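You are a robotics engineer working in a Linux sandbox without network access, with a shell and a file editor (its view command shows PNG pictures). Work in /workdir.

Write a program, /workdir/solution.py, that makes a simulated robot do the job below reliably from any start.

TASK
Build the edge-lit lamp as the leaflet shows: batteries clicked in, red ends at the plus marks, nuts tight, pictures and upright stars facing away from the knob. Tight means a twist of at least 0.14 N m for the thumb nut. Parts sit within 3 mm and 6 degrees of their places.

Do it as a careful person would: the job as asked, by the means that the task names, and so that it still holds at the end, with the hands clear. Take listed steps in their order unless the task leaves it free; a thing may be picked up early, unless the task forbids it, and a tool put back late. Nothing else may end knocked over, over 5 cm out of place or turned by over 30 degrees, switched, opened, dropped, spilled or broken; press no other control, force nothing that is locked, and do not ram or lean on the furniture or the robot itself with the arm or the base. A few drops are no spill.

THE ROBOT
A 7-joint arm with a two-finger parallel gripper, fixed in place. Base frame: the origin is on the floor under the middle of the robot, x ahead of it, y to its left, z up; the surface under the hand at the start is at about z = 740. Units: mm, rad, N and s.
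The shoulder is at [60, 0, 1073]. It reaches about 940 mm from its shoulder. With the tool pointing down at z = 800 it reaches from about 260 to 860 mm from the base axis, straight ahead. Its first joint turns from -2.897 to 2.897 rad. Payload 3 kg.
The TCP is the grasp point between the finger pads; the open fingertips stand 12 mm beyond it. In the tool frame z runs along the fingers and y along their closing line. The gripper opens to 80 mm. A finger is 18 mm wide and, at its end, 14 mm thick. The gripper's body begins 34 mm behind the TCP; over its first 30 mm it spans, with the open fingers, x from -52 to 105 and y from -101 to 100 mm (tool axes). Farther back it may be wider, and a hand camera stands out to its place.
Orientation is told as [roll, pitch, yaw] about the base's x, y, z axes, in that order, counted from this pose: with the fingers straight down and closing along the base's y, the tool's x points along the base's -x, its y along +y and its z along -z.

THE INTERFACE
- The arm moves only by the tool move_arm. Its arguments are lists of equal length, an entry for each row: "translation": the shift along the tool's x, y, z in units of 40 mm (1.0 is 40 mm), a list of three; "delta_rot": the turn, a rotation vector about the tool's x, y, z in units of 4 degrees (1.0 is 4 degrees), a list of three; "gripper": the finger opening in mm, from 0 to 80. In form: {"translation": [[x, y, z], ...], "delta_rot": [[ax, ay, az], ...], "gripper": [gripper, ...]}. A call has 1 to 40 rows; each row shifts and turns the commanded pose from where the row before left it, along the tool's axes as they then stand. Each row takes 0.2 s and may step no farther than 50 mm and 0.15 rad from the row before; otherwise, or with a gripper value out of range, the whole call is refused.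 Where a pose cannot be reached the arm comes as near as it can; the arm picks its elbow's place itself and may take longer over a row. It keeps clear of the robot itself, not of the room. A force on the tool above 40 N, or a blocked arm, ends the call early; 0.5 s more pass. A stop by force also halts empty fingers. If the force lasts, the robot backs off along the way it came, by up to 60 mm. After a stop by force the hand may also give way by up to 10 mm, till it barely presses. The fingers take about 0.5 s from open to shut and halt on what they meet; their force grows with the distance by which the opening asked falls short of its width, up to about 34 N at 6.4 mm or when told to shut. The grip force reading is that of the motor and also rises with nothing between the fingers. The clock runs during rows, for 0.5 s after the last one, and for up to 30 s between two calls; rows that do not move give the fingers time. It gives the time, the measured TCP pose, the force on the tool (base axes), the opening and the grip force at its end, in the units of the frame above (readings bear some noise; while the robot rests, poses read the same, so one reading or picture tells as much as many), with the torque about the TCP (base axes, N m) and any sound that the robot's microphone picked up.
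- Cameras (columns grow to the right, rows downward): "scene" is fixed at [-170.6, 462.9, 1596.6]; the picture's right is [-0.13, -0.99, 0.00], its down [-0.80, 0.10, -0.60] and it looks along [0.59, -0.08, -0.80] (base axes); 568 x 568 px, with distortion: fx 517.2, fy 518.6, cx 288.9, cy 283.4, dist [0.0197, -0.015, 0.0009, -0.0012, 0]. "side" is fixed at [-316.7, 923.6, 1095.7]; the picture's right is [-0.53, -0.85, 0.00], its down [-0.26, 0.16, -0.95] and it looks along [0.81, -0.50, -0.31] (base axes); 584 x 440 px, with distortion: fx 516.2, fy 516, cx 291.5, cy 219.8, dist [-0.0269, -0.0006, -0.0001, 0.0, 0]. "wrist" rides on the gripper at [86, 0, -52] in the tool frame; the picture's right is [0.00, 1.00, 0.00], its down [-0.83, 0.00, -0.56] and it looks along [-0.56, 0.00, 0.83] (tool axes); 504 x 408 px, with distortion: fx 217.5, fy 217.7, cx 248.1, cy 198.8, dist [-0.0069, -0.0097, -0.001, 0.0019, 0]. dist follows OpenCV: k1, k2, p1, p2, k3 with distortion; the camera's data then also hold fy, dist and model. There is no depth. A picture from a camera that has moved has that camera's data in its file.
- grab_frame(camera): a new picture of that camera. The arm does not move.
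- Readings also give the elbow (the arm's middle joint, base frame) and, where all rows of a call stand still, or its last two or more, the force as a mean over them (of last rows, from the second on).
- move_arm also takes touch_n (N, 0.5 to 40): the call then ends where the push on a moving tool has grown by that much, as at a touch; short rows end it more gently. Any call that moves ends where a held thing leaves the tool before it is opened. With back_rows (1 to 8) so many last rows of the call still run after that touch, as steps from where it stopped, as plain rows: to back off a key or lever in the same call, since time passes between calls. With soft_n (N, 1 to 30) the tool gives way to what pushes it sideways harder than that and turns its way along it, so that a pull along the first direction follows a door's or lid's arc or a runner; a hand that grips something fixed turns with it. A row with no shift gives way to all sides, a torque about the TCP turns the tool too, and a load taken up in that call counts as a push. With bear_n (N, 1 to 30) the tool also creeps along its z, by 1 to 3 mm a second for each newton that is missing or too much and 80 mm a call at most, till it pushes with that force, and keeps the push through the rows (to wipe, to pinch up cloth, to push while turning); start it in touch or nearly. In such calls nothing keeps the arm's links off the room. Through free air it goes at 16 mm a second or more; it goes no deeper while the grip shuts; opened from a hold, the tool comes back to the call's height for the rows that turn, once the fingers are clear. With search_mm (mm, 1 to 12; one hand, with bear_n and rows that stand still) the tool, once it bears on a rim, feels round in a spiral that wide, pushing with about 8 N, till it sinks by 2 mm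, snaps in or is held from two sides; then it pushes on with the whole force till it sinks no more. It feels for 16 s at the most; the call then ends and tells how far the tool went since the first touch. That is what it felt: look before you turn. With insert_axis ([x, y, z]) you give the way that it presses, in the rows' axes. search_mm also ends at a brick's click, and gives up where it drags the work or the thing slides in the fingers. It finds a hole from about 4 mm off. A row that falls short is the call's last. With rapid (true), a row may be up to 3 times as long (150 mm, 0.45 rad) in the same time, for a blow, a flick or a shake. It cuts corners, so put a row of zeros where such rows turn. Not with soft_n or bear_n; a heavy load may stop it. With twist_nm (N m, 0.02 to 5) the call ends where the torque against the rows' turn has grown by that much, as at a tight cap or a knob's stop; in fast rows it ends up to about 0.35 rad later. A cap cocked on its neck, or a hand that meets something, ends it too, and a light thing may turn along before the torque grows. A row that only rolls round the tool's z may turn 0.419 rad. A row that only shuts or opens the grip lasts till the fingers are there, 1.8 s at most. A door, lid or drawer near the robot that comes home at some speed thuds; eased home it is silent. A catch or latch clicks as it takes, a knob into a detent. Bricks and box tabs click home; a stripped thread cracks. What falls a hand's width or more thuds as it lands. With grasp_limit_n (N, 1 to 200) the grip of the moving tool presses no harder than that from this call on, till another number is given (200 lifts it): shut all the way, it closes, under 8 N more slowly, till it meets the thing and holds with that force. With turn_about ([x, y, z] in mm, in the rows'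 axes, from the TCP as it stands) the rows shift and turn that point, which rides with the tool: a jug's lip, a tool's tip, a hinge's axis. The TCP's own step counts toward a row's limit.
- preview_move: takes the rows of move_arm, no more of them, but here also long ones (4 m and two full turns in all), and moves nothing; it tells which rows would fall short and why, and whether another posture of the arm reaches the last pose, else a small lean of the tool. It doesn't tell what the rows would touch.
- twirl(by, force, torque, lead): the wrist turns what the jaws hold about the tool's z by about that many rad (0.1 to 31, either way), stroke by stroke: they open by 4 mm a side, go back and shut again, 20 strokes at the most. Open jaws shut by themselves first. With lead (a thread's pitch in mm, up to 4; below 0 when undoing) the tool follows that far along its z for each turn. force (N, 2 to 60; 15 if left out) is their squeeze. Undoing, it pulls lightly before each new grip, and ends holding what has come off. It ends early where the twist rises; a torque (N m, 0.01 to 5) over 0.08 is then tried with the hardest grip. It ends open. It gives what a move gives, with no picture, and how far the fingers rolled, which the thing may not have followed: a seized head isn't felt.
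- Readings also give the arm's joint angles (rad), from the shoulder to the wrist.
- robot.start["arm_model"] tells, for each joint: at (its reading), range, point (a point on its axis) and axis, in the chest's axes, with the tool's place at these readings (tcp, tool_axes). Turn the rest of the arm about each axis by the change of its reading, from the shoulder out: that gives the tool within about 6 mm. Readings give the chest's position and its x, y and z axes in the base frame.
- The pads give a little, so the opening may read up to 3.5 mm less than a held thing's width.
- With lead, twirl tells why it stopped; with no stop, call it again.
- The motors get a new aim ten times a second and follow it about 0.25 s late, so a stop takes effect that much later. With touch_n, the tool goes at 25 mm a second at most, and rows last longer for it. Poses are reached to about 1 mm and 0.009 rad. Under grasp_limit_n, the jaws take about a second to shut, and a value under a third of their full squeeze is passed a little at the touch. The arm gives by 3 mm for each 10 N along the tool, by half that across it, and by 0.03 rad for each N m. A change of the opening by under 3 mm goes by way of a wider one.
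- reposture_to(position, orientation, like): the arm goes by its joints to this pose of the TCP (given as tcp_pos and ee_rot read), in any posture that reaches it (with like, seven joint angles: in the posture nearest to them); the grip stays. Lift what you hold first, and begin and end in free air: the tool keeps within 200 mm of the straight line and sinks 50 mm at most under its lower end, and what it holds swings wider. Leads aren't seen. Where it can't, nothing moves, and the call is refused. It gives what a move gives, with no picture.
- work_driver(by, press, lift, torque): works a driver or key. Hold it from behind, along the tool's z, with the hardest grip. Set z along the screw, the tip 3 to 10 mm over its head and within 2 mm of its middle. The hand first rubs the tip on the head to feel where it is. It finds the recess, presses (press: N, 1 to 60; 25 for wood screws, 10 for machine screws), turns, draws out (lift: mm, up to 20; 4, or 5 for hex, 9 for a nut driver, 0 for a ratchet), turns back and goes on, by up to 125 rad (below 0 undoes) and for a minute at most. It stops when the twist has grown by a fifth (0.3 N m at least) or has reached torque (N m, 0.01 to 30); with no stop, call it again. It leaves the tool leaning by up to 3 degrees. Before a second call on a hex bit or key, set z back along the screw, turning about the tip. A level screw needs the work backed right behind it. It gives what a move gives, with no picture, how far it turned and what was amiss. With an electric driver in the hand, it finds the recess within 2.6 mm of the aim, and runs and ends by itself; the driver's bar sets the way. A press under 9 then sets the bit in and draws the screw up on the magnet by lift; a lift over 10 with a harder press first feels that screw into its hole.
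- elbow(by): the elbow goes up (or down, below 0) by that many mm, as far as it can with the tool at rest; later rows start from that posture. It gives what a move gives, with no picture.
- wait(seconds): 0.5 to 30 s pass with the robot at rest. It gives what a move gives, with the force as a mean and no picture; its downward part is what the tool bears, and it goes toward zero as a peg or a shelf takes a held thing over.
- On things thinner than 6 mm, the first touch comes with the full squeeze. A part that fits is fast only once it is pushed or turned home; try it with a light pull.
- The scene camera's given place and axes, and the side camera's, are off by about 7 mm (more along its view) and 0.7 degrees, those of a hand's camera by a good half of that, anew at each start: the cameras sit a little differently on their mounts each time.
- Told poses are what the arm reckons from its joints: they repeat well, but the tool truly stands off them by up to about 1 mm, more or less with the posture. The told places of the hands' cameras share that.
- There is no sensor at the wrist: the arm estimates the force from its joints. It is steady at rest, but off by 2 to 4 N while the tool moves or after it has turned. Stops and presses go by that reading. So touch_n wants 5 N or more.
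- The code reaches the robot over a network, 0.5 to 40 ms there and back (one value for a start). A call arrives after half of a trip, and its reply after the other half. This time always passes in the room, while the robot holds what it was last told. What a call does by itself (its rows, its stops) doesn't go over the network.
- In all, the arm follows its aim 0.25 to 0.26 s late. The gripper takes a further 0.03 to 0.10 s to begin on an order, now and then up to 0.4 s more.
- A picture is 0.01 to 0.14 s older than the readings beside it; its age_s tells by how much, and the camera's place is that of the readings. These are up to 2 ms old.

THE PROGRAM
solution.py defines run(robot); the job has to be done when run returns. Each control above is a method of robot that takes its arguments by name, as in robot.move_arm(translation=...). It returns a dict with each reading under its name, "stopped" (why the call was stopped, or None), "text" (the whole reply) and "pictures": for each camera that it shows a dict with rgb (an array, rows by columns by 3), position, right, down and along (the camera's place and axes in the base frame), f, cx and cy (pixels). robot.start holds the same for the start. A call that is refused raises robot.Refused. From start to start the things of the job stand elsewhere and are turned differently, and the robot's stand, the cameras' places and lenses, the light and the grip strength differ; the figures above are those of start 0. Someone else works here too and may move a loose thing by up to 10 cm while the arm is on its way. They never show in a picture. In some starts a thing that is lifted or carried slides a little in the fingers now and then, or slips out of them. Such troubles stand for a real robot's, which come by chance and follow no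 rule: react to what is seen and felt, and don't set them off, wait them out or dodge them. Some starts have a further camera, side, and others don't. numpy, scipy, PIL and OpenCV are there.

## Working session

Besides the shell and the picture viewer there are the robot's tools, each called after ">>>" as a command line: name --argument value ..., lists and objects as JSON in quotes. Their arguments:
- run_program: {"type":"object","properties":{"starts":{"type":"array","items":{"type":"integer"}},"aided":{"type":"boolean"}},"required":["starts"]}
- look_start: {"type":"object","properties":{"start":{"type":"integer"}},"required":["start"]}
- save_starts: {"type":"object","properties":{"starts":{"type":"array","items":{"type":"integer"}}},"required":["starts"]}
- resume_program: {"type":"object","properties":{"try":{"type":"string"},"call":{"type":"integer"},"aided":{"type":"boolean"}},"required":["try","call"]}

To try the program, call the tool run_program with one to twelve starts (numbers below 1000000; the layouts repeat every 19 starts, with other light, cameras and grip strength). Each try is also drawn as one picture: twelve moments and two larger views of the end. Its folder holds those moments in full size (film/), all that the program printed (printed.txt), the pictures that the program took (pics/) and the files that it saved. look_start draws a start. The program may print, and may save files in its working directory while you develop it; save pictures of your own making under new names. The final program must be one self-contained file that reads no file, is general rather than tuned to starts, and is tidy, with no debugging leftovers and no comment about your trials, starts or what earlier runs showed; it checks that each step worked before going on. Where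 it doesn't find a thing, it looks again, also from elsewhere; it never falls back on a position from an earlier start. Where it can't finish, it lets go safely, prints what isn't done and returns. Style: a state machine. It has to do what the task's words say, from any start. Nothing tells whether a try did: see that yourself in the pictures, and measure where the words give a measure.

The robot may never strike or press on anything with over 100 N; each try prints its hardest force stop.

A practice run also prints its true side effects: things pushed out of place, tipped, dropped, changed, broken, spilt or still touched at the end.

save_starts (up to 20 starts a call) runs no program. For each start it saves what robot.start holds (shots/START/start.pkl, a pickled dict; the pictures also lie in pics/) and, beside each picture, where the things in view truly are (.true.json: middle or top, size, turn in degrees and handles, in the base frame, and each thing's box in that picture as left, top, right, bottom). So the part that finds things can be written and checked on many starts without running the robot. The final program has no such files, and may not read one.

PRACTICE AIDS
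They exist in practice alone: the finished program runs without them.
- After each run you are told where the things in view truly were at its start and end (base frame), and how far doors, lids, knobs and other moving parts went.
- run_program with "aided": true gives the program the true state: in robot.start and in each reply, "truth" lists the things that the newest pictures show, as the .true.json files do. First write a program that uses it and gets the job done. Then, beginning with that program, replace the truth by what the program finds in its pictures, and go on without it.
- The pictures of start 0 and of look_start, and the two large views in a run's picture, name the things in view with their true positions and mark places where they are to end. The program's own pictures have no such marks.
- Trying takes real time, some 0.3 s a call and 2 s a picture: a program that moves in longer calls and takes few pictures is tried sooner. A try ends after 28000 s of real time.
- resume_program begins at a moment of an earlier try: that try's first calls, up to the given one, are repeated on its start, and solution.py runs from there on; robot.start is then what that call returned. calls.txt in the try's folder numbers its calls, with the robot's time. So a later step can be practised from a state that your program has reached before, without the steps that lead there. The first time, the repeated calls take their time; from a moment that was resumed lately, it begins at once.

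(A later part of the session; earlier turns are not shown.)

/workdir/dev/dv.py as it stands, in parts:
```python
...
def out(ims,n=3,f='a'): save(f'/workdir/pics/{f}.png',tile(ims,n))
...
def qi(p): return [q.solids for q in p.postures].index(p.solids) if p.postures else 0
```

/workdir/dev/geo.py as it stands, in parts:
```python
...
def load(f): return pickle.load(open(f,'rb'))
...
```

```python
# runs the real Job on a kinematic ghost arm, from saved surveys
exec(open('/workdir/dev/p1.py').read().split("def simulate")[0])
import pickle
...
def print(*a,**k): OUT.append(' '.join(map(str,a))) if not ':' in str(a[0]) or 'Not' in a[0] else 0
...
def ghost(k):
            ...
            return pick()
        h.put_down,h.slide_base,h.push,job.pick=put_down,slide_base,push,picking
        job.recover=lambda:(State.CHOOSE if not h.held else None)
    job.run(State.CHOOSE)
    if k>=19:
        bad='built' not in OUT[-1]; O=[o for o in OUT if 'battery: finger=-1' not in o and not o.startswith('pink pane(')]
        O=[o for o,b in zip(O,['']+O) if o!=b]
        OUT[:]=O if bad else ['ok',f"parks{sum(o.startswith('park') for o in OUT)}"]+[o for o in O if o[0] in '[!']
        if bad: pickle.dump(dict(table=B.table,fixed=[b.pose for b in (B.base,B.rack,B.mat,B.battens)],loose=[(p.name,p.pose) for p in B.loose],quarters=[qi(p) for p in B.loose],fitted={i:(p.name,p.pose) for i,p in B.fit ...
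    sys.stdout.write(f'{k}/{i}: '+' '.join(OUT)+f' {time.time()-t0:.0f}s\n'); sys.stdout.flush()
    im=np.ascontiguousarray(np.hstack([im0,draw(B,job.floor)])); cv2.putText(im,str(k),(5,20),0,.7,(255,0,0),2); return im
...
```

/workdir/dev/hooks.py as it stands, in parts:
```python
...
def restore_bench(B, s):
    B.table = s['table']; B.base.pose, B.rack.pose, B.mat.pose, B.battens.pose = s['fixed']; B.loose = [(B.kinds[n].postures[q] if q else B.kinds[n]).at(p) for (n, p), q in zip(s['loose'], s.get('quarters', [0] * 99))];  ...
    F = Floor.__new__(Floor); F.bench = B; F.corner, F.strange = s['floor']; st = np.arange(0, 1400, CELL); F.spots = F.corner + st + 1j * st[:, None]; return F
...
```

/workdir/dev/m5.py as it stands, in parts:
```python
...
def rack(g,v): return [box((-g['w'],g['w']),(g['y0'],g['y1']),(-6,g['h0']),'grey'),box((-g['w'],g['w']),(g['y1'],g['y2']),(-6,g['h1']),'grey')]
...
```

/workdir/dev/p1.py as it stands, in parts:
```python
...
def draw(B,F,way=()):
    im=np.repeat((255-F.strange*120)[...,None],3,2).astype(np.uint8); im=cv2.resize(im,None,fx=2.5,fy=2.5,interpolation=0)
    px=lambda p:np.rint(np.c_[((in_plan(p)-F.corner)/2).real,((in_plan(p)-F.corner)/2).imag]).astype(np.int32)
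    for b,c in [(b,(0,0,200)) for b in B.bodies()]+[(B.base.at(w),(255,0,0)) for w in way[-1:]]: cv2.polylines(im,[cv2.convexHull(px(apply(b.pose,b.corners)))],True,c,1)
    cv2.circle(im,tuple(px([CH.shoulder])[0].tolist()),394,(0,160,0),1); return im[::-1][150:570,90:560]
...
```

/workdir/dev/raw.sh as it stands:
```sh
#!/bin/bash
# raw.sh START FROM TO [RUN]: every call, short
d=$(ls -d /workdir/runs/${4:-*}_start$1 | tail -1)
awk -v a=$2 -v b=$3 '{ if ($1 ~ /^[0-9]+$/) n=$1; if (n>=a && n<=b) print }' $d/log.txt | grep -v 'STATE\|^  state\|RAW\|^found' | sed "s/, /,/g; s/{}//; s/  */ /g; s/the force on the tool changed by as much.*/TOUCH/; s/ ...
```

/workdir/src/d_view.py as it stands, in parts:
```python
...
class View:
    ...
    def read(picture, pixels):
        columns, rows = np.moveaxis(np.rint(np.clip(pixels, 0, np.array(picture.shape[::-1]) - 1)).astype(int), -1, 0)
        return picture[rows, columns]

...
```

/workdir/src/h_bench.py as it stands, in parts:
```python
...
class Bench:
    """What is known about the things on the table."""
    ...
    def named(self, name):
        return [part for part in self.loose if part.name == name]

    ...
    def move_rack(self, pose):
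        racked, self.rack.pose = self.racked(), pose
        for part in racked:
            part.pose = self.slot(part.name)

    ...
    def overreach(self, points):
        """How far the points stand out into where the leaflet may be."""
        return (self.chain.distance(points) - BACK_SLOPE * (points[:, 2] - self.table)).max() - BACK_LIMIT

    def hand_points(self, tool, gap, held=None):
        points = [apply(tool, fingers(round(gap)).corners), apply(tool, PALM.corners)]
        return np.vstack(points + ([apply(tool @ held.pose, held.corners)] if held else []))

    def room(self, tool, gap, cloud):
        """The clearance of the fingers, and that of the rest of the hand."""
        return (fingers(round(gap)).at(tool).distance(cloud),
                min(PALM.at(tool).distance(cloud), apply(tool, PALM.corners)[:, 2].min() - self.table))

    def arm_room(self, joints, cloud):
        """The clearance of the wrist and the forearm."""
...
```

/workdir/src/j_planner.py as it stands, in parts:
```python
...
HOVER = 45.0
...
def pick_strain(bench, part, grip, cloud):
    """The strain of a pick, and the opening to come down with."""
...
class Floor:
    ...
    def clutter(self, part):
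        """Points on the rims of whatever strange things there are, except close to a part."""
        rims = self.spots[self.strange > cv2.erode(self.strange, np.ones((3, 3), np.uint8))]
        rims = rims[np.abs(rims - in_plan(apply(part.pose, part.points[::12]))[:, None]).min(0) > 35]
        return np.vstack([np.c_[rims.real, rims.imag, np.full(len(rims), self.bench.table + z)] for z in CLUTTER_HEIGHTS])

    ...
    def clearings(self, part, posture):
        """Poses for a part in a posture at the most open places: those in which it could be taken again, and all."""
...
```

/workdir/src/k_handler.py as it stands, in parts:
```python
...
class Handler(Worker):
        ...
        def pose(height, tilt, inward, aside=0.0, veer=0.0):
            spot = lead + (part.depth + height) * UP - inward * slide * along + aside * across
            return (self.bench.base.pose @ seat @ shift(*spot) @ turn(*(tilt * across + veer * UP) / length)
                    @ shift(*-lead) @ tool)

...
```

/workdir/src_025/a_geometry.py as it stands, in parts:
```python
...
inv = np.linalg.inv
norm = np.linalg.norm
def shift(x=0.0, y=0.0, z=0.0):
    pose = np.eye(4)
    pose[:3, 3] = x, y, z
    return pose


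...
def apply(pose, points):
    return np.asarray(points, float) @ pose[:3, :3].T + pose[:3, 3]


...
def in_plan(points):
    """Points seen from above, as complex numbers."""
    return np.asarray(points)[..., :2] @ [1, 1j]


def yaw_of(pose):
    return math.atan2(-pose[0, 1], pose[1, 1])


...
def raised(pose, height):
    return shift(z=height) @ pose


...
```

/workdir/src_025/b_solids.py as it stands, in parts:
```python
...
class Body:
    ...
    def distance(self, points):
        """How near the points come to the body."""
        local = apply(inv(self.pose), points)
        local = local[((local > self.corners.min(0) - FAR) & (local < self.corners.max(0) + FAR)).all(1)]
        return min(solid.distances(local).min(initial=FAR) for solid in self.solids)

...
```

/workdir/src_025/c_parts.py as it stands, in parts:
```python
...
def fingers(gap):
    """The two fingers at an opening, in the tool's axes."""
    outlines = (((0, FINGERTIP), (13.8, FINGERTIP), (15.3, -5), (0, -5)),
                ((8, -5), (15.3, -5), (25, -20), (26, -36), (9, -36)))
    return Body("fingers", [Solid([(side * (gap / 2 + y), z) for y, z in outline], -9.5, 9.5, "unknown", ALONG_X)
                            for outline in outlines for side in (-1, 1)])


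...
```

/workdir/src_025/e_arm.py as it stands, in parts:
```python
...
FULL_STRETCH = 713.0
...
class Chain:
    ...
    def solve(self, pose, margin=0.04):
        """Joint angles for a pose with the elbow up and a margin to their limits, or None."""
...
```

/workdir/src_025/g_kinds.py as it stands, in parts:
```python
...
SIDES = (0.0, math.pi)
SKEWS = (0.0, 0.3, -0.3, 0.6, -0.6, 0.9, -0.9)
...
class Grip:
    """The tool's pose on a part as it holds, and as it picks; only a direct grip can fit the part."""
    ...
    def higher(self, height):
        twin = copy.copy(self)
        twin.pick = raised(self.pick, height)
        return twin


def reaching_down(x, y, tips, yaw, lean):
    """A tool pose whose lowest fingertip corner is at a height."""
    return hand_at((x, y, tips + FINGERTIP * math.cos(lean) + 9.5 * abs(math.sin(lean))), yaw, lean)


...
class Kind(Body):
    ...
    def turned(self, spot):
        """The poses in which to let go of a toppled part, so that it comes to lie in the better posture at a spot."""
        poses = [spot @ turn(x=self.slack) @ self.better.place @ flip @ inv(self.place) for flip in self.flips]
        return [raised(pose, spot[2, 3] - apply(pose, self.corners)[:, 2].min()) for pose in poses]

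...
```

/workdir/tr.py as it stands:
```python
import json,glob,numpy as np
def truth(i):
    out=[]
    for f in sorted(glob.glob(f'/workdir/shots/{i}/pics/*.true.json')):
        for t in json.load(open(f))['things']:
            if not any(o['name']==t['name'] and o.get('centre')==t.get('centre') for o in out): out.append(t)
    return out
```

```bash
cd /workdir; cat dev/p1.py | head -60; cat dev/dv.py | head -40; ls runs | tail -30; ls runs/025_start83 runs/025_start83/film | head -40
```

```text
# offline planning through a whole job, from saved surveys
exec(open('/workdir/dev/dv.py').read())
def bench_of(i):
    d=glob.glob(f'/workdir/runs/007_start{i}')
    cs=[load(f) for f in pics(f'007_start{i}')[:3]] if d and i!=4 else [load(f'/workdir/runs/006_start{i}/s{k}.pkl') for k in range(3)]
    vs=[View(c,c['tcp'],c['gap']) for c in cs]; B=Bench(CH); T=truth(i)
    g=lambda n,z:[flat(*t['centre'][:2],z or t['centre'][2],math.radians(t['yaw'])) for t in T if t['name']==n]
    B.base.pose=g('lamp base',751)[0]; B.move_rack(g('star panel',746)[0])
    m=B.search(B.mat,MAT_LOOK,740,vs,least=.66); B.mat.pose=m[0].pose if m else None
    K=B.kinds; B.loose+=[K['deck'].at(g('slotted deck',760)[0])]+[K['battery'].at(p) for p in g('battery',0)]+[K[t+' bar'].at(g(t+' light bar',740)[0]) for t in ROWS]; B.battens.pose=B.named('deck')[0].pose
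    B.loose+=B.search(K['nut'],NUT_LOOK,740,vs,4)
    return B,Floor(B,vs)
def draw(B,F,way=()):
    im=np.repeat((255-F.strange*120)[...,None],3,2).astype(np.uint8); im=cv2.resize(im,None,fx=2.5,fy=2.5,interpolation=0)
    px=lambda p:np.rint(np.c_[((in_plan(p)-F.corner)/2).real,((in_plan(p)-F.corner)/2).imag]).astype(np.int32)
    for b,c in [(b,(0,0,200)) for b in B.bodies()]+[(B.base.at(w),(255,0,0)) for w in way[-1:]]: cv2.polylines(im,[cv2.convexHull(px(apply(b.pose,b.corners)))],True,c,1)
    cv2.circle(im,tuple(px([CH.shoulder])[0].tolist()),394,(0,160,0),1); return im[::-1][150:570,90:560]
def simulate(i):
    B,F=bench_of(i); o=[f'{i}: nuts{len(B.named("nut"))}']; t=time.time(); im=draw(B,F)
    def fetch(parts,sh=()):
        pl=[best_plan(B,[p],F.parking(p,sh),False) for p in parts]; p=min(filter(None,pl),key=lambda p:p.cost,default=None)
        if not p: o.append('CANTFETCH-'+parts[0].name); return False
        p.part.pose=p.goal; o.append(f'park-{p.part.name}({p.cost:.1f})'); return True
    try:
        for k in range(8):
            if F.base_is_placed(): break
            way,bl=F.base_way()
            if k==0: im=draw(B,F,way)
            if bl:
                if not fetch(bl,way): break
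            else:
                p=best_plan(B,[B.base],way[-1:]); o.append(f'base{six(way[0],way[-1])[[0,1,5]].round()}'+(f'({p.cost:.1f})' if p else 'NOGRIP')); B.move_lamp(way[-1])
    except Setback as e: o.append(str(e).upper())
    for s,(n,seat) in enumerate(STEPS):
        for k in range(4):
            parts=B.named(n)
            if not parts: p=None; break
            p=best_plan(B,parts,[B.base.pose@seat@f for f in parts[0].flips])
            if p: break
            try:
                if n in RACK_SLOTS:
                    d=max(25,132-apply(inv(B.rack.pose),CH.shoulder)[1]-PANE_REACH); best_push(B,B.rack,BEHIND_GREEN_PANE); B.move_rack(B.rack.pose@shift(y=-d)); o.append(f'rack{d:.0f}')
                elif n=='deck': best_push(B,parts[0],BEYOND_DECK_SLOT); parts[0].pose=parts[0].pose@shift(y=-35); o.append('pulldeck')
                elif not fetch(parts): break
            except Setback as e: o.append(str(e).upper()); break
        if not p: o.append('NOPLAN-'+n)
        elif p.cost>2.5: o.append(f'{n}({p.cost:.1f})')
        if parts:
            q=p.part if p else parts[0]; B.loose.remove(q); B.fitted[s]=q.at(B.base.pose@seat)
    print(' '.join(o),f'{time.time()-t:.0f}s',flush=True); im=np.ascontiguousarray(im); cv2.putText(im,str(i),(5,20),0,.7,(255,0,0),2); return im
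if __name__=='__main__':
    from multiprocessing import Pool
    L=[int(a) for a in sys.argv[1:]] or range(19)
    out([cv2.resize(i,None,fx=.66,fy=.66,interpolation=cv2.INTER_AREA) for i in Pool(2).map(simulate,L,1)],5)
import sys,glob,time,os; sys.path[:0]=['/workdir','/workdir/dev']
for f in sorted(glob.glob('/workdir/src/[a-z]_*.py')): exec(compile(open(f).read(),f,'exec'))
from geo import load,save,tile,gam
from tr import truth
np.set_printoptions(precision=2,suppress=True,linewidth=200)
KINDS=make_kinds(); CH=Chain(load('/workdir/shots/0/start.pkl'))
def pics(d): return sorted(glob.glob(f'/workdir/runs/{d}/v*.pkl'))
def V(f,mount=None):
    if isinstance(f,tuple): f=f'/workdir/runs/{f[0]}/v{f[1]:04d}.pkl'
    c=load(f); v=View(c,c['tcp'],c['gap'],c['mount'] if mount is None else mount); v.c=c; b=Bench(CH)
    known={'base':b.base,'rack':b.rack,'mat':b.mat,'battens':b.battens,**KINDS}
    v.bodies=[(known[n].postures[q] if q else known[n]).at(p) for (n,p),q in zip(c['bodies'],c.get('quarters',[0]*99))]
    v.held=c['held'] and KINDS[c['held'][0]].at(v.tool@c['held'][1]); return v
def img(v,s=1.5,bodies=(),g=.75,crop=None,lab=''):
    im=cv2.resize(gam(np.clip(v.rgb*190,0,255),g),None,fx=s,fy=s,interpolation=cv2.INTER_CUBIC)
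    for b in bodies:
        e=Edges(v,b,[o for o in [*v.bodies,v.held] if o and o.name!=b.name],2)
        if not len(e.points): continue
        T=inv(v.pose)@b.pose
        for p,m in zip(v.pixels(apply(T,e.points)),e.misfit(T)): cv2.circle(im,tuple(int(x) for x in((p+.5)*s*16-8)),10,(0,255,0) if abs(m)<.6 else (255,0,0),-1,cv2.LINE_AA,4)
    if crop: im=im[int(crop[1]*s):int(crop[3]*s),int(crop[0]*s):int(crop[2]*s)]
    im=np.ascontiguousarray(im); cv2.putText(im,lab,(3,14),0,.5,(255,255,0),1); return im
def out(ims,n=3,f='a'): save(f'/workdir/pics/{f}.png',tile(ims,n))
def six(a,b): return offset(a,b)*[1,1,1,1e3,1e3,1e3]
def note(*a, when=True): pass
exec((lambda s:s[s.index('def restore_bench'):s.index('def restore(')])(open('/workdir/dev/hooks.py').read()))
def qi(p): return [q.solids for q in p.postures].index(p.solids) if p.postures else 0
020_start60
020_start69
020_start70
021_start59
021_start61
021_start62
021_start63
021_start64
021_start65
021_start66
021_start67
021_start68
021_start76
021_start77
021_start89
022_start65
023_start65
024_start65
025_start71
025_start72
025_start73
025_start74
025_start75
025_start78
025_start79
025_start80
025_start81
025_start82
025_start83
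025_start84
runs/025_start83:
calls.txt
film
film.png
log.txt
pics
printed.txt
s0025.pkl
s0041.pkl
s0057.pkl
s0073.pkl
s0089.pkl
s0103.pkl
s0118.pkl
s0148.pkl
s0170.pkl
s0176.pkl
s0199.pkl
s0219.pkl
s0234.pkl
s0255.pkl
s0258.pkl
s0270.pkl
s0282.pkl
s0294.pkl
s0330.pkl
solution.py
v0004.pkl
v0007.pkl
v0010.pkl
v0013.pkl
v0016.pkl
v0019.pkl
v0022.pkl
v0029.pkl
v0045.pkl
v0061.pkl
v0077.pkl
v0089.pkl
v0093.pkl
```

>>> look_start --start 7

```text
t: 0.0
tcp_pos: [366.0, 318.7, 1077.1]
ee_rot: [0.0, 0.0, 0.0]
contact_force: [0.0, 0.0, 0.0]
wrist_torque: [0.0, 0.0, 0.0]
finger_gap: 79.9
grasp_force: 0.1
joint angles: [0.775, -0.323, 0.03, 2.402, 0.01, 1.063, 0.798]
elbow: [43.0, -13.9, 1398.9]
chest position: [0.1, -0.1, 1073.1]
chest axes: [[1.0, 0.0, 0.0], [0.0, 1.0, 0.0], [0.0, 0.0, 1.0]]
pictures: runs/026_start7/pics/000_scene.png, runs/026_start7/pics/000_wrist.png, runs/026_start7/pics/000_side.png
```

View /workdir/runs/026_start7/pics/000_scene.png

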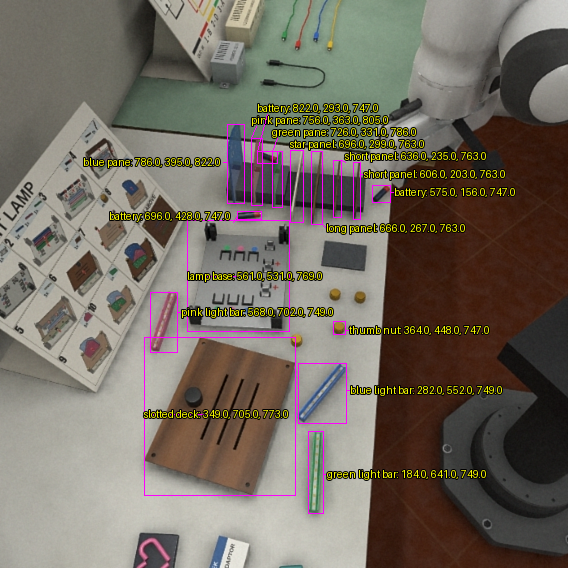

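```bash
cd /workdir; cat dev/n.sh; grep -v '^  [0-9]\|RAW\|^ seen\|^ held\|^  state' runs/025_start83/log.txt | grep -v '^STATE' | cut -c1-220 | head -60
```

```text
#!/bin/bash
# n.sh START FROM TO [RUN]: notes only
/workdir/dev/raw.sh "$@" | awk '/^ [0-9]+ /{n=$1; if ($0 !~ /@|stop/) next} {print n":"$0}' | sed 's/ skew.*//; s/\. / /g; s/  */ /g' | cut -c1-120
found [('left panel', [606.0, 203.0, 746.0]), ('right panel', [636.0, 235.0, 746.0]), ('long panel', [666.0, 267.0, 746.0]), ('star panel', [696.0, 299.0, 746.0]), ('green pane', [726.0, 331.0, 746.0]), ('pink pane', [75
 base way [   49.1    66.3     0.      0.      0.  -1600. ] ['battery', 'nut', 'nut', 'nut', 'pink bar']
STEP 0 nut PARK cost 0.0 grip [ 0.  0. 15.] [ 0.  0. -1.] -1.0 skew [0. 0. 0.]
 base way [   49.1    66.3     0.      0.      0.  -1600. ] ['battery', 'nut', 'nut', 'pink bar']
STEP 0 nut PARK cost 0.0 grip [ 0.  0. 15.] [ 0.  0. -1.] 1.0 skew [0. 0. 0.]
 base way [   49.1    66.3     0.      0.      0.  -1600. ] ['battery', 'nut', 'pink bar']
STEP 0 nut PARK cost 0.0 grip [ 0.  0. 15.] [ 0.  0. -1.] -1.0 skew [0. 0. 0.]
 base way [   49.1    66.3     0.      0.      0.  -1600. ] ['battery', 'pink bar']
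 base way [   49.1    66.3     0.      0.      0.  -1600. ] []
STEP 0 pink bar PARK cost 14.0 grip [-48.   0.  23.] [-0.58  0.   -0.81] -0.8 skew [ 0.5  0.  -0.7]
SETBACK the pink bar was not gripped
 found [(0, [509.0, 659.0, 740.0], 3.1)]
STEP 0 pink bar PARK cost 6.6 grip [-28.   0.  22.] [-0.2   0.   -0.98] 1.0 skew [-0.1 -0.  -0.3]
STEP 0 pink bar  cost 0.0 grip [ 0.  0. 20.] [ 0.  0. -1.] 1.0 skew [0. 0. 0.]
SETBACK the lamp is not where it was
 entered [-0.8 -0.2  0.9  1.7  3.8  1.5]
 short 0.1
 SEATED pink bar [ 0.5  0.2 -1.3  5.2 13.  -1.7] 0.98
STEP 1 blue bar  cost 0.1 grip [ 0.  0. 22.] [ 0.  0. -1.] -1.0 skew [0. 0. 0.]
 entered [-0.8 -0.4  0.5  1.6  5.6  0.3]
 short -1.1
 SEATED blue bar [  -0.1   -3.    -5.3 -290.2   21.1   -4. ] 0.99
 PROUD blue bar 0.40169950298297863
STEP 2 green bar  cost 0.1 grip [ 0.  0. 22.] [ 0.  0. -1.] -1.0 skew [0. 0. 0.]
 entered [-1.3  0.1  0.8  2.8  5.5  3.7]
 short -1.2
 SEATED green bar [ -0.4   0.5  -3.6  -3.3 -10.6  -0.8] 0.99
STEP 3 battery  cost 1.9 grip [0. 0. 5.] [ 0.  0. -1.] -1.0 skew [0. 0. 0.]
 short 0.6 snap
 SEATED battery [-0.3 -0.1  1.5 -0.2  9.4 -0.5] 0.98
STEP 4 battery PARK cost 2.8 grip [0. 0. 9.] [ 0.    0.52 -0.85] 0.0 skew [-0.1  0.   0.2]
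STEP 4 battery  cost 2.2 grip [6. 0. 7.] [-0.39  0.   -0.92] -0.9 skew [0. 0. 0.]
 short 0.1 snap
 SEATED battery [-0.5  0.  -0.4 -0.3 -0.2 -0.6] 0.82
 found [(0, [822.0, 292.0, 747.0], -2.7)]
 pull 120 []
STEP 5 battery PARK cost 3.7 grip [-6.  0.  6.] [-0.2   0.   -0.98] -1.0 skew [0. 0. 0.]
SETBACK the fingers met something on the way down to the battery
 found [(0, [822.0, 292.0, 747.0], -2.7)]
STEP 5 battery PARK cost 3.6 grip [-6.  0.  6.] [-0.2   0.   -0.98] -1.0 skew [0. 0. 0.]
SETBACK the fingers met something on the way down to the battery
 found [(0, [822.0, 292.0, 748.0], -2.7)]
STEP 5 battery PARK cost 3.5 grip [-6.  0.  6.] [-0.2   0.   -0.98] -1.0 skew [0. 0. 0.]
SETBACK the fingers met something on the way down to the battery
found [('left panel', [537.0, 110.0, 746.0]), ('right panel', [565.0, 145.0, 746.0]), ('long panel', [592.0, 179.0, 746.0]), ('star panel', [620.0, 213.0, 746.0]), ('green pane', [648.0, 247.0, 746.0]), ('pink pane', [67
found [('left panel', [537.0, 110.0, 746.0]), ('right panel', [565.0, 145.0, 746.0]), ('long panel', [592.0, 179.0, 746.0]), ('star panel', [620.0, 213.0, 746.0]), ('green pane', [648.0, 247.0, 746.0]), ('pink pane', [67
found [('left panel', [537.0, 110.0, 746.0]), ('right panel', [565.0, 145.0, 746.0]), ('long panel', [592.0, 179.0, 746.0]), ('star panel', [620.0, 213.0, 746.0]), ('green pane', [648.0, 247.0, 746.0]), ('pink pane', [67
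SETBACK no battery was found
 found [(0, [822.0, 292.0, 747.0], -2.7)]
STEP 5 battery PARK cost 3.6 grip [-6.  0.  6.] [-0.2   0.   -0.98] -1.0 skew [0. 0. 0.]
SETBACK the fingers met something on the way down to the battery
found [('left panel', [537.0, 110.0, 746.0]), ('right panel', [565.0, 145.0, 746.0]), ('long panel', [592.0, 179.0, 746.0]), ('star panel', [620.0, 213.0, 746.0]), ('green pane', [648.0, 247.0, 746.0]), ('pink pane', [67
found [('left panel', [537.0, 110.0, 746.0]), ('right panel', [565.0, 145.0, 746.0]), ('long panel', [592.0, 179.0, 746.0]), ('star panel', [620.0, 213.0, 746.0]), ('green pane', [648.0, 247.0, 746.0]), ('pink pane', [67
found [('left panel', [537.0, 110.0, 746.0]), ('right panel', [565.0, 145.0, 746.0]), ('long panel', [592.0, 179.0, 746.0]), ('star panel', [620.0, 213.0, 746.0]), ('green pane', [648.0, 247.0, 746.0]), ('pink pane', [67
SETBACK no battery was found
```

```bash
cd /workdir; ls /tmp/g*.pkl; cat > dev/gs.py <<'EOF'
exec(open('/workdir/dev/p1.py').read().split("def simulate")[0])
def state(k):
    B=Bench(CH); F=restore_bench(B,load(k if isinstance(k,str) else f'/tmp/g{k}.pkl')); return B,F
if __name__=='__main__':
    ims=[]
    for k in map(int,sys.argv[1:]):
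        B,F=state(k); im=np.ascontiguousarray(draw(B,F))
        for p in B.loose:
            if qi(p):
                c=(in_plan(p.pose[:3,3])-F.corner)/2; cv2.circle(im,(int(c.real)-90,699-int(c.imag)-150),14,(255,0,0),2)
                print(k,p.name,qi(p),p.pose[:3,3],round(yaw_of(p.pose),2),'dist',CH.distance(p.pose[:3,3]).round(),'in base',apply(inv(B.base.pose),p.pose[:3,3]))
        cv2.putText(im,str(k),(5,20),0,.7,(255,0,0),2); ims.append(im)
    out(ims,3)
EOF
python dev/gs.py 26 33 44 53 56
```

```text
/tmp/g17.pkl
/tmp/g26.pkl
/tmp/g33.pkl
/tmp/g44.pkl
/tmp/g45.pkl
/tmp/g53.pkl
/tmp/g56.pkl
33 nut 1 [355.57 656.56 740.  ] 0.2 dist 720.0 in base [ 26.82 143.11 -11.  ]
44 nut 2 [-45.71 511.91 739.8 ] -0.01 dist 523.0 in base [-144.77 -235.04  -11.  ]
53 nut 1 [190.95 635.51 740.  ] 0.0 dist 649.0 in base [-271.24  -86.35  -11.  ]
56 blue bar 3 [473.46 674.55 740.  ] 0.47 dist 791.0 in base [ 80.25 117.2  -11.  ]
```

View /workdir/pics/a.png

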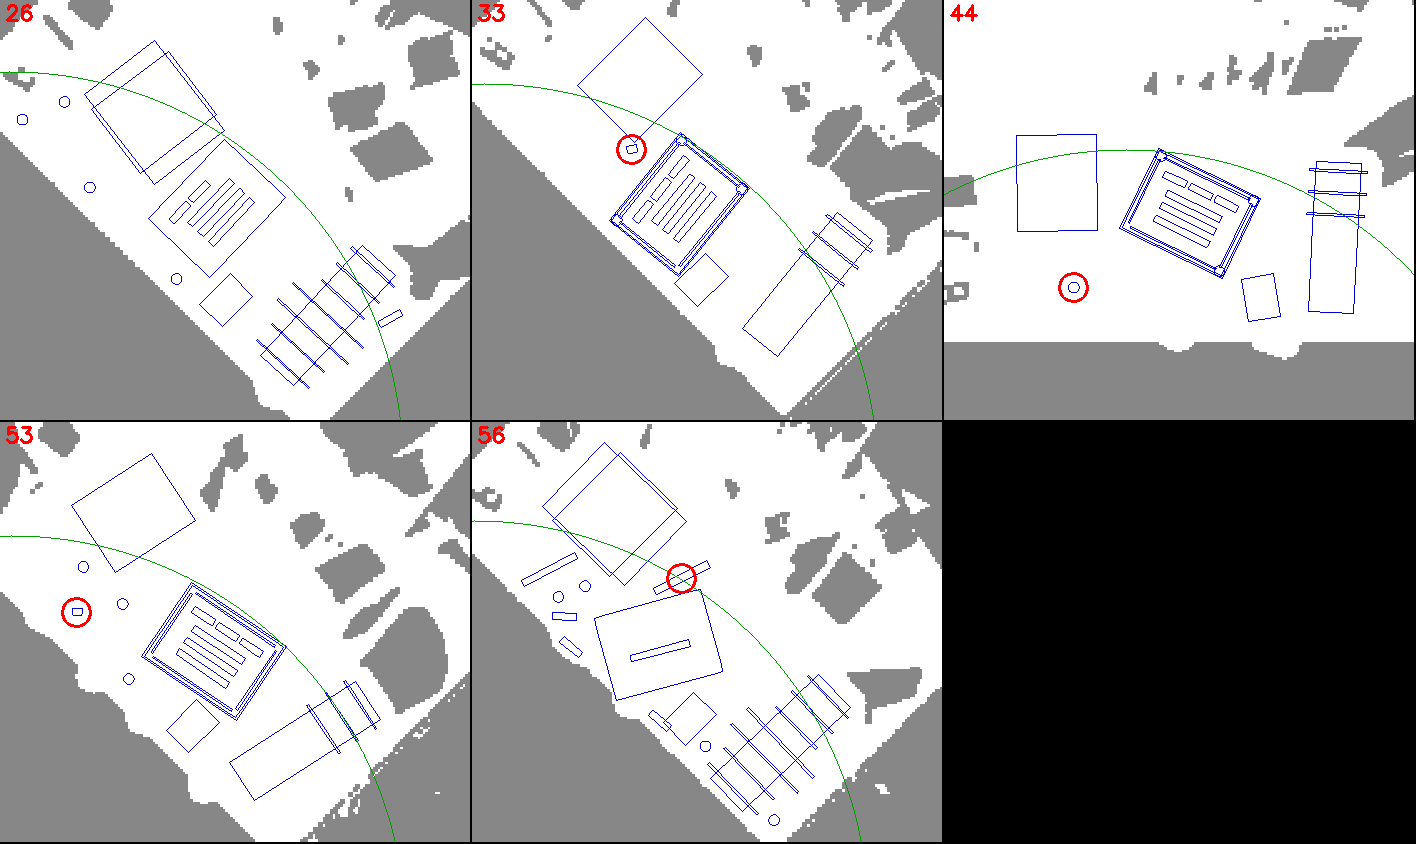

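```bash
cd /workdir; cat > dev/r1.py <<'EOF'
exec(open('/workdir/dev/gs.py').read().split("if __name__")[0])
def why(B,tool,gap,cloud):
    chain, poses = B.chain, [raised(tool, height) for height in (0, 12, 28, HOVER)]
    slack = FULL_STRETCH - max(map(chain.stretch, poses)); near = cloud[norm(cloud - tool[:3, 3], axis=1) < 330]
    f,p=np.min([B.room(pose, gap, near) for pose in poses], 0); j=chain.solve(tool,.16)
    return f'slack{slack:.0f} over{B.overreach(B.hand_points(tool,gap)):.0f} f{f:.1f} p{p:.1f} '+('nojoints' if j is None else f'arm{B.arm_room(j,cloud):.0f}')
if __name__=='__main__':
  for k in (44,53):
    B,F=state(k); part=[p for p in B.loose if qi(p)][0]; t=time.time()
    good,alls=F.clearings(part,part.better); print(k,len(good),len(alls),time.time()-t)
    cloud=np.vstack([B.cloud(part),F.clutter(part)])
    for g in part.grips:
        if g.direct:
            print(' pick',g.hold[:3,2],why(B,part.pose@g.pick,g.span+14,cloud))
            res=[why(B,goal@g.hold,g.width,cloud) for s in alls for goal in part.turned(s)]
            from collections import Counter
            print('   ',[(goal@g.hold)[:3,2] for goal in part.turned(alls[0])], sum('arm' in r and '-' not in r.split(' f')[1] for r in res),len(res),res[:8:2])
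EOF
python dev/r1.py
```

```text
44 48 72 2.415585517883301
 pick [-0.   -0.7  -0.71] slack93 over-204 f40.0 p12.6 arm40
    [array([-0.  , -0.89,  0.46])] 0 72 ['slack-108 over-40 f40.0 p-156.4 nojoints', 'slack49 over-148 f40.0 p-156.4 arm-21', 'slack258 over-325 f40.0 p-156.4 nojoints', 'slack123 over-213 f40.0 p-156.4 arm-54']
 pick [ 0.    0.47 -0.88] slack327 over-331 f40.0 p-13.9 nojoints
    [array([ 0.  , -0.7 , -0.71])] 29 72 ['slack95 over-207 f40.0 p14.5 arm40', 'slack202 over-246 f40.0 p10.4 arm40', 'slack328 over-333 f40.0 p14.5 nojoints', 'slack259 over-262 f40.0 p11.0 arm40']
 pick [-0.    0.7  -0.71] slack332 over-336 f40.0 p10.4 nojoints
    [array([-0.  , -0.47, -0.88])] 24 72 ['slack161 over-219 f40.0 p-3.4 arm40', 'slack232 over-255 f40.0 p13.0 nojoints', 'slack327 over-333 f40.0 p-14.4 nojoints', 'slack270 over-268 f40.0 p13.0 arm40']
 pick [ 0.   -0.47 -0.88] slack160 over-216 f40.0 p-8.9 arm40
    [array([ 0.  , -0.98,  0.19])] 0 72 ['slack-81 over-46 f40.0 p-113.7 nojoints', 'slack81 over-169 f40.0 p-113.7 nojoints', 'slack304 over-322 f40.0 p-113.7 nojoints', 'slack161 over-230 f40.0 p-113.7 arm-29']
53 72 72 1.2958412170410156
 pick [-0.   -0.7  -0.71] slack-29 over-81 f32.2 p2.4 nojoints
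    [array([-0.  , -0.89,  0.46])] 0 72 ['slack-215 over82 f28.5 p-156.6 nojoints', 'slack30 over-91 f17.5 p-156.6 nojoints', 'slack166 over-200 f17.5 p-156.6 nojoints', 'slack-45 over-31 f28.7 p-156.6 nojoints']
 pick [ 0.    0.47 -0.88] slack210 over-203 f25.6 p-11.6 arm40
    [array([ 0.  , -0.7 , -0.71])] 7 72 ['slack-27 over-82 f35.3 p2.9 nojoints', 'slack141 over-134 f18.3 p-4.7 arm40', 'slack217 over-204 f18.3 p-4.7 nojoints', 'slack85 over-120 f35.3 p3.1 arm40']
 pick [-0.    0.7  -0.71] slack221 over-207 f15.0 p-3.8 nojoints
    [array([-0.  , -0.47, -0.88])] 26 72 ['slack38 over-92 f37.8 p6.1 arm40', 'slack148 over-140 f28.4 p-11.0 nojoints', 'slack208 over-204 f29.9 p-11.0 arm40', 'slack111 over-128 f37.8 p5.5 arm40']
 pick [ 0.   -0.47 -0.88] slack37 over-92 f34.8 p6.4 arm40
    [array([ 0.  , -0.98,  0.19])] 0 72 ['slack-196 over77 f35.3 p-115.0 nojoints', 'slack63 over-92 f17.4 p-115.0 nojoints', 'slack203 over-194 f17.4 p-115.0 nojoints', 'slack-19 over-53 f37.1 p-115.0 nojoints']
```

```bash
cd /workdir; cat > dev/r2.py <<'EOF'
exec(open('/workdir/dev/r1.py').read().split("if __name__=='__main__':\n  for")[0])
B,F=state(26); part=B.named('battery')[0]; home=B.rack.pose; print(part.pose[:3,3],yaw_of(part.pose),apply(inv(home),part.pose[:3,3]),yaw_of(inv(home)@part.pose))
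def rolled(width,hold,skew,roll,spare=9):
    g=Grip(0,width,hold,skew,False,roll); low=apply(g.pick,fingers(round(g.span+spare)).corners)[:,2].min()
    return g,low
for pull in (0,28,45,65,90,120):
    B.move_rack(home@shift(y=-pull)); cloud=B.cloud(part); cloud=cloud[cloud[:,2]>741.5]; res=[]
    for end,x,yaw,lean,skew,roll in product((0,1),(0,-14,14),SIDES,(0,.13,-.13,.2,-.2,-.4),SKEWS,(0,.1,-.1,.16,-.16,.25,-.25)):
        if end and (x or abs(skew)>.4): continue
        g=Grip(0,48 if end else 14,reaching_down(x,0,-7.3,yaw+end*math.pi/2,lean),skew,False,roll)
        low=apply(g.pick,fingers(round(g.span+9)).corners)[:,2].min(); g=g.higher(-7.3-low)
        c,o=pick_strain(B,part,g,cloud)
        if c<9: res.append((round(apply(g.pick,(0,0,12))[2]+7,1),round(c,1),end,x,round(yaw),lean,skew,roll,round(o)))
    print(pull,len(res)); [print('   ',*r) for r in sorted(res,key=lambda r:r[0]+r[1]/2)[:6]]
EOF
time python dev/r2.py
```

```text
[821.29 292.96 747.11] -2.6260042782983026 [95.74 80.35  1.21] -1.878249069062959
0 0
28 0
45 0
65 0
90 0
120 13
    4.2 3.4 0 0 0 -0.2 0.0 -0.1 29
    3.9 4.1 0 14 0 0 -0.9 -0.1 62
    5.2 1.8 0 14 0 0 -0.6 -0.16 46
    5.7 1.9 0 0 0 -0.13 -0.3 -0.16 37
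    5.8 2.2 0 0 0 -0.2 0.0 -0.16 30
    8.3 0.7 0 14 0 0 -0.6 -0.25 47
real	0m42.208s
user	0m42.252s
sys	0m0.071s
```

```bash
cd /workdir; cat dev/raw.sh; dev/raw.sh 83 170 216 025 | cut -c1-170 | head -70
```

```text
#!/bin/bash
# raw.sh START FROM TO [RUN]: every call, short
d=$(ls -d /workdir/runs/${4:-*}_start$1 | tail -1)
awk -v a=$2 -v b=$3 '{ if ($1 ~ /^[0-9]+$/) n=$1; if (n>=a && n<=b) print }' $d/log.txt | grep -v 'STATE\|^  state\|RAW\|^found' | sed "s/, /,/g; s/{}//; s/  */ /g; s/the force on the tool changed by as much.*/TOUCH/; s/'//g; s/{grasp_limit_n: 200.0}/GRIP/; s/ T\[[^]]*\]//; s/: /:/g; s/ t[0-9.]* / /; s/move/m/; s/{touch_n:/{/; s/stopped in row/@/" | sed "s/stops so far.*//" | cut -c1-150
 170 picture
 seen base [ 0.1 -1.5 -0.1 0.2 -0.1 0.6] 0.98
 SEATED blue bar [ -0.1 -3. -5.3 -290.2 21.1 -4. ] 0.99
 171 repo 0 [478.1,500.8,829.1] [0.0,0.002,2.377] F[0.0,-0.7,-0.9] g25.2/0.0 
 172 m 2 [478.3,500.8,829.3] [0.002,0.001,2.374] F[0.2,-0.6,-0.7] g25.2/0.0 
 173 picture
 seen base [ 0.2 -0.1 0.1 -0.2 0.1 0.5] 0.94
 174 m 5 [478.6,501.0,798.7] [0.002,0.001,2.374] F[-0.6,0.6,-0.4] g0.0/29.1 
 175 m 12 {10} [478.7,501.0,781.1] [0.0,0.001,2.374] F[-1.5,-3.5,5.4] g0.0/29.6 
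 176 m 4 [478.7,500.4,808.1] [0.002,0.001,2.374] F[0.7,-0.1,-0.4] g0.0/29.1 
 PROUD blue bar 0.40169950298297863
STEP 2 green bar cost 0.1 grip [ 0. 0. 22.] [ 0. 0. -1.] -1.0 skew [0. 0. 0.]
 177 m 1 [478.4,500.6,813.1] [0.002,0.001,2.374] F[0.5,0.0,-0.4] g0.0/29.1 
 178 repo 0 [184.8,641.3,813.9] [-0.002,0.002,2.428] F[1.1,0.8,-0.7] g0.0/30.1 
 179 m 2 [183.6,641.0,807.7] [-0.002,0.002,2.428] F[1.2,0.0,-0.5] g0.0/28.7 
 180 picture
 seen green bar [ 0. 0.2 -0.6 1.4 -0.1 -1.3] 0.99
 181 m 5 [183.5,640.7,783.7] [-0.002,0.002,2.428] F[1.6,-0.7,0.2] g28.1/0.1 
 182 m 6 {8.0} [183.9,641.1,764.0] [-0.002,0.002,2.428] F[-1.4,1.3,0.1] g28.1/0.1 
 183 m 3 {8.0} [183.9,640.9,761.1] [-0.002,0.002,2.428] F[0.3,-0.2,-0.5] g28.1/0.0 
 184 m 2 GRIP [183.9,640.9,761.1] [-0.001,0.002,2.419] F[0.7,-0.8,-0.9] g13.0/39.4 
 185 m 5 [183.7,640.9,796.4] [-0.001,0.002,2.419] F[0.9,-1.8,-0.4] g13.0/39.6 
 186 m 1 [183.6,640.7,823.5] [-0.001,0.002,2.419] F[0.2,-1.1,-1.4] g13.0/38.8 
 187 repo 0 [516.9,462.1,824.7] [-0.202,-0.002,-2.339] F[0.6,-1.3,-0.1] g13.0/38.6 
 188 m 5 [517.3,462.1,787.0] [-0.201,-0.002,-2.341] F[-1.0,-0.2,0.5] g13.0/39.4 
 189 picture
 seen base [-0.1 0. 0.1 -0.2 -0.1 -1.1] 0.84
 held [-0.5 0.2 0.2 0.9 -5. -2.7] 0.98
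 190 m 40 [516.1,461.6,776.0] [-0.204,0.035,-2.335] F[0.0,-1.4,-0.7] g13.0/38.8 
 191 m 18 [516.2,461.7,773.9] [-0.202,0.009,-2.347] F[1.0,-0.6,-1.9] g13.0/39.5 
 entered [-1.3 0.1 0.8 2.8 5.5 3.7]
 192 m 2 {8.0} [516.8,463.0,772.6] [-0.202,0.002,-2.344] F[-1.7,-0.2,5.1] g13.0/38.7 
 short -1.2
 193 m 2 [516.7,462.4,775.4] [-0.203,0.005,-2.346] F[-0.5,0.6,0.5] g13.0/39.8 
 194 m 2 GRIP [516.7,462.5,775.9] [-0.203,0.005,-2.344] F[-0.6,0.2,2.9] g25.2/0.7 
 195 m 3 [519.3,460.1,805.2] [-0.203,0.005,-2.344] F[-2.2,0.6,0.3] g25.2/0.0 
 196 m 1 [518.7,460.7,817.8] [-0.203,0.005,-2.346] F[-1.9,0.8,1.2] g25.2/0.1 
 197 repo 0 [513.9,525.7,938.7] [-0.005,0.3,0.855] F[1.1,-0.3,1.0] g25.2/0.1 
 198 m 2 [514.3,525.7,939.0] [-0.005,0.3,0.857] F[0.8,-0.2,0.6] g25.2/0.1 
 199 picture
 seen base [ 0.4 1.3 0.1 -0. -0.2 -1.7] 0.98
 SEATED green bar [ -0.4 0.5 -3.6 -3.3 -10.6 -0.8] 0.99
STEP 3 battery cost 1.9 grip [0. 0. 5.] [ 0. 0. -1.] -1.0 skew [0. 0. 0.]
 200 repo 0 [576.2,155.1,814.3] [0.002,0.002,-1.332] F[1.4,-1.8,4.1] g25.2/0.1 
 201 m 3 [575.9,155.4,796.8] [0.0,0.002,-1.33] F[1.6,-2.4,4.4] g25.2/0.0 
 202 picture
 seen battery [-0.7 -0.2 0.3 -0. -0.5 -0.3] 1.0
 203 m 5 [575.6,156.3,773.9] [0.0,0.002,-1.33] F[1.9,-2.9,4.6] g28.1/0.0 
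 204 m 6 {8.0} [575.9,156.3,754.8] [0.0,0.002,-1.33] F[-0.5,0.5,-0.9] g28.1/0.1 
 205 m 3 {8.0} [575.2,156.0,752.3] [0.0,0.002,-1.33] F[1.1,-0.2,1.7] g28.1/0.1 
 206 m 2 GRIP [575.2,156.0,752.4] [0.0,0.002,-1.33] F[0.7,0.2,1.0] g12.6/39.1 
 207 m 5 [574.8,156.1,786.3] [0.0,0.002,-1.33] F[-0.7,0.1,-1.3] g12.6/39.4 
 208 m 2 [574.8,156.0,832.1] [-0.002,0.002,-1.33] F[0.3,-0.3,-1.0] g12.6/39.0 
 209 repo 0 [410.5,485.7,832.0] [0.002,0.0,0.798] F[-0.1,2.7,-2.0] g12.6/38.5 
 210 m 6 [410.7,486.4,784.5] [0.002,0.0,0.796] F[-2.1,0.7,-1.1] g12.6/38.6 
 211 picture
 seen base [-0.1 0.3 0.4 -0.4 0. -0.3] 0.9
 held [ 0. 0.2 -0.2 -0.2 -3.7 0.4] 1.0
 212 m 2 [410.5,486.3,779.6] [0.002,0.0,0.796] F[-1.1,1.4,-2.1] g12.6/38.8 
 213 m 10 {24} [410.1,486.3,767.3] [0.002,-0.002,0.796] F[-1.9,-1.6,9.4] g12.6/38.5 heard:snap
 short 0.6 snap
 214 m 2 GRIP [410.1,486.2,767.2] [0.002,0.0,0.796] F[0.0,0.5,0.8] g17.6/0.2 
 215 m 3 [410.1,486.3,793.4] [0.002,0.0,0.796] F[-0.2,-0.4,0.1] g17.6/0.0 
 216 m 1 [409.6,486.0,814.0] [0.002,0.0,0.796] F[-0.1,0.7,0.5] g17.6/0.2 
```

```bash
cd /workdir; dev/raw.sh 83 258 294 025 | cut -c1-170 | grep -v 'seen\|picture' | head -44
```

```text
 found [(0,[822.0,292.0,747.0],-2.7)]
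 pull 120 []
 259 repo 0 [739.2,344.9,918.7] [0.002,-0.347,0.82] F[-1.5,-0.3,0.3] g18.0/0.0 
 260 m 2 [739.3,344.6,918.6] [0.002,-0.345,0.819] F[-2.3,-0.5,0.7] g18.0/0.0 
 262 m 10 [738.3,344.4,840.8] [0.002,-0.345,0.819] F[-1.9,-0.8,0.0] g29.9/0.1 
 263 m 6 {8.0} [739.0,343.8,821.8] [0.002,-0.345,0.819] F[-0.1,-0.6,0.3] g29.9/0.0 
 264 m 3 {8.0} [738.6,344.0,819.0] [0.002,-0.345,0.819] F[0.1,-0.3,0.5] g29.9/0.0 
 265 m 26 [653.9,254.0,820.3] [0.0,-0.351,0.817] F[3.5,3.7,2.8] g29.9/0.0 
 266 m 5 [652.8,253.1,858.1] [0.002,-0.349,0.817] F[-0.1,0.3,-0.3] g29.9/0.1 
 267 m 2 [652.7,252.9,889.1] [0.002,-0.347,0.819] F[-0.1,1.1,-1.1] g29.9/0.1 
 268 repo 0 [647.7,224.7,1025.0] [0.0,0.296,0.363] F[1.2,0.1,-2.2] g29.9/0.0 
 269 m 2 [647.8,224.8,1024.9] [0.002,0.296,0.363] F[1.1,0.1,-1.9] g29.9/0.1 
STEP 5 battery PARK cost 3.7 grip [-6. 0. 6.] [-0.2 0. -0.98] -1.0 skew [0. 0. 0.]
 271 repo 0 [827.5,294.8,833.7] [0.0,0.201,-2.67] F[0.4,2.5,-2.3] g29.9/0.0 
 272 m 5 [827.1,294.9,798.4] [0.0,0.199,-2.67] F[-0.7,2.4,-0.9] g29.9/0.1 
 274 m 5 [827.9,294.9,776.1] [0.0,0.201,-2.679] F[0.6,3.1,-0.8] g27.7/0.1 
 275 m 6 {8.0} [829.3,296.2,761.6] [-0.002,0.206,-2.679] F[0.1,-1.0,-1.5] g27.7/0.1 the forearm leant on something,up to 12 N
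 276 m 3 {8.0} [830.2,297.1,762.0] [-0.003,0.211,-2.681] F[-1.5,0.3,-0.4] g27.7/0.1 the forearm leant on something,up to 21 N
SETBACK the fingers met something on the way down to the battery
 277 m 2 GRIP [830.2,296.6,762.3] [-0.001,0.213,-2.683] F[-0.9,0.0,-0.7] g39.6/0.1 the forearm leant on something,up to 22 N
 278 m 4 [827.5,295.1,783.4] [0.002,0.2,-2.681] F[-2.2,0.9,0.1] g39.6/0.1 the forearm leant on something,up to 21 N
 279 m 2 [827.5,295.2,834.2] [0.002,0.198,-2.681] F[-1.0,0.4,0.0] g39.6/0.0 
 280 repo 0 [788.4,279.7,936.0] [-0.002,-0.1,0.369] F[0.7,-2.5,1.9] g39.6/0.0 
 281 m 2 [788.6,279.6,936.4] [-0.002,-0.101,0.369] F[0.7,-2.1,2.1] g39.6/0.1 
 found [(0,[822.0,292.0,747.0],-2.7)]
STEP 5 battery PARK cost 3.6 grip [-6. 0. 6.] [-0.2 0. -0.98] -1.0 skew [0. 0. 0.]
 283 repo 0 [827.2,294.9,833.6] [-0.002,0.199,-2.672] F[-1.8,-0.3,0.9] g39.6/0.1 
 284 m 5 [827.0,295.0,798.6] [-0.002,0.199,-2.672] F[-0.2,-0.6,0.2] g39.6/0.2 
 286 m 5 [828.2,294.9,776.0] [-0.002,0.199,-2.672] F[-1.5,-0.2,-0.2] g27.7/0.0 
 287 m 6 {8.0} [829.2,296.5,761.3] [-0.004,0.204,-2.672] F[0.5,-0.1,1.4] g27.7/0.0 the forearm leant on something,up to 10 N
 288 m 3 {8.0} [830.2,296.9,761.7] [-0.004,0.21,-2.674] F[0.3,0.8,0.0] g27.7/0.1 the forearm leant on something,up to 19 N
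SETBACK the fingers met something on the way down to the battery
 289 m 2 GRIP [830.7,297.2,762.0] [-0.002,0.21,-2.674] F[0.6,0.7,-0.3] g39.6/0.1 the forearm leant on something,up to 23 N
 290 m 4 [828.0,295.1,783.6] [0.0,0.197,-2.672] F[-0.4,1.2,0.0] g39.6/0.1 the forearm leant on something,up to 22 N
 291 m 2 [828.2,294.9,833.7] [0.0,0.197,-2.672] F[0.4,1.7,-0.9] g39.6/0.1 
 292 repo 0 [811.8,258.1,936.9] [-0.003,-0.098,1.266] F[0.5,-0.5,0.1] g39.6/0.1 
 293 m 2 [811.9,258.1,936.9] [-0.003,-0.098,1.267] F[0.5,-0.8,0.0] g39.6/0.1 
 found [(0,[822.0,292.0,748.0],-2.7)]
STEP 5 battery PARK cost 3.5 grip [-6. 0. 6.] [-0.2 0. -0.98] -1.0 skew [0. 0. 0.]
```

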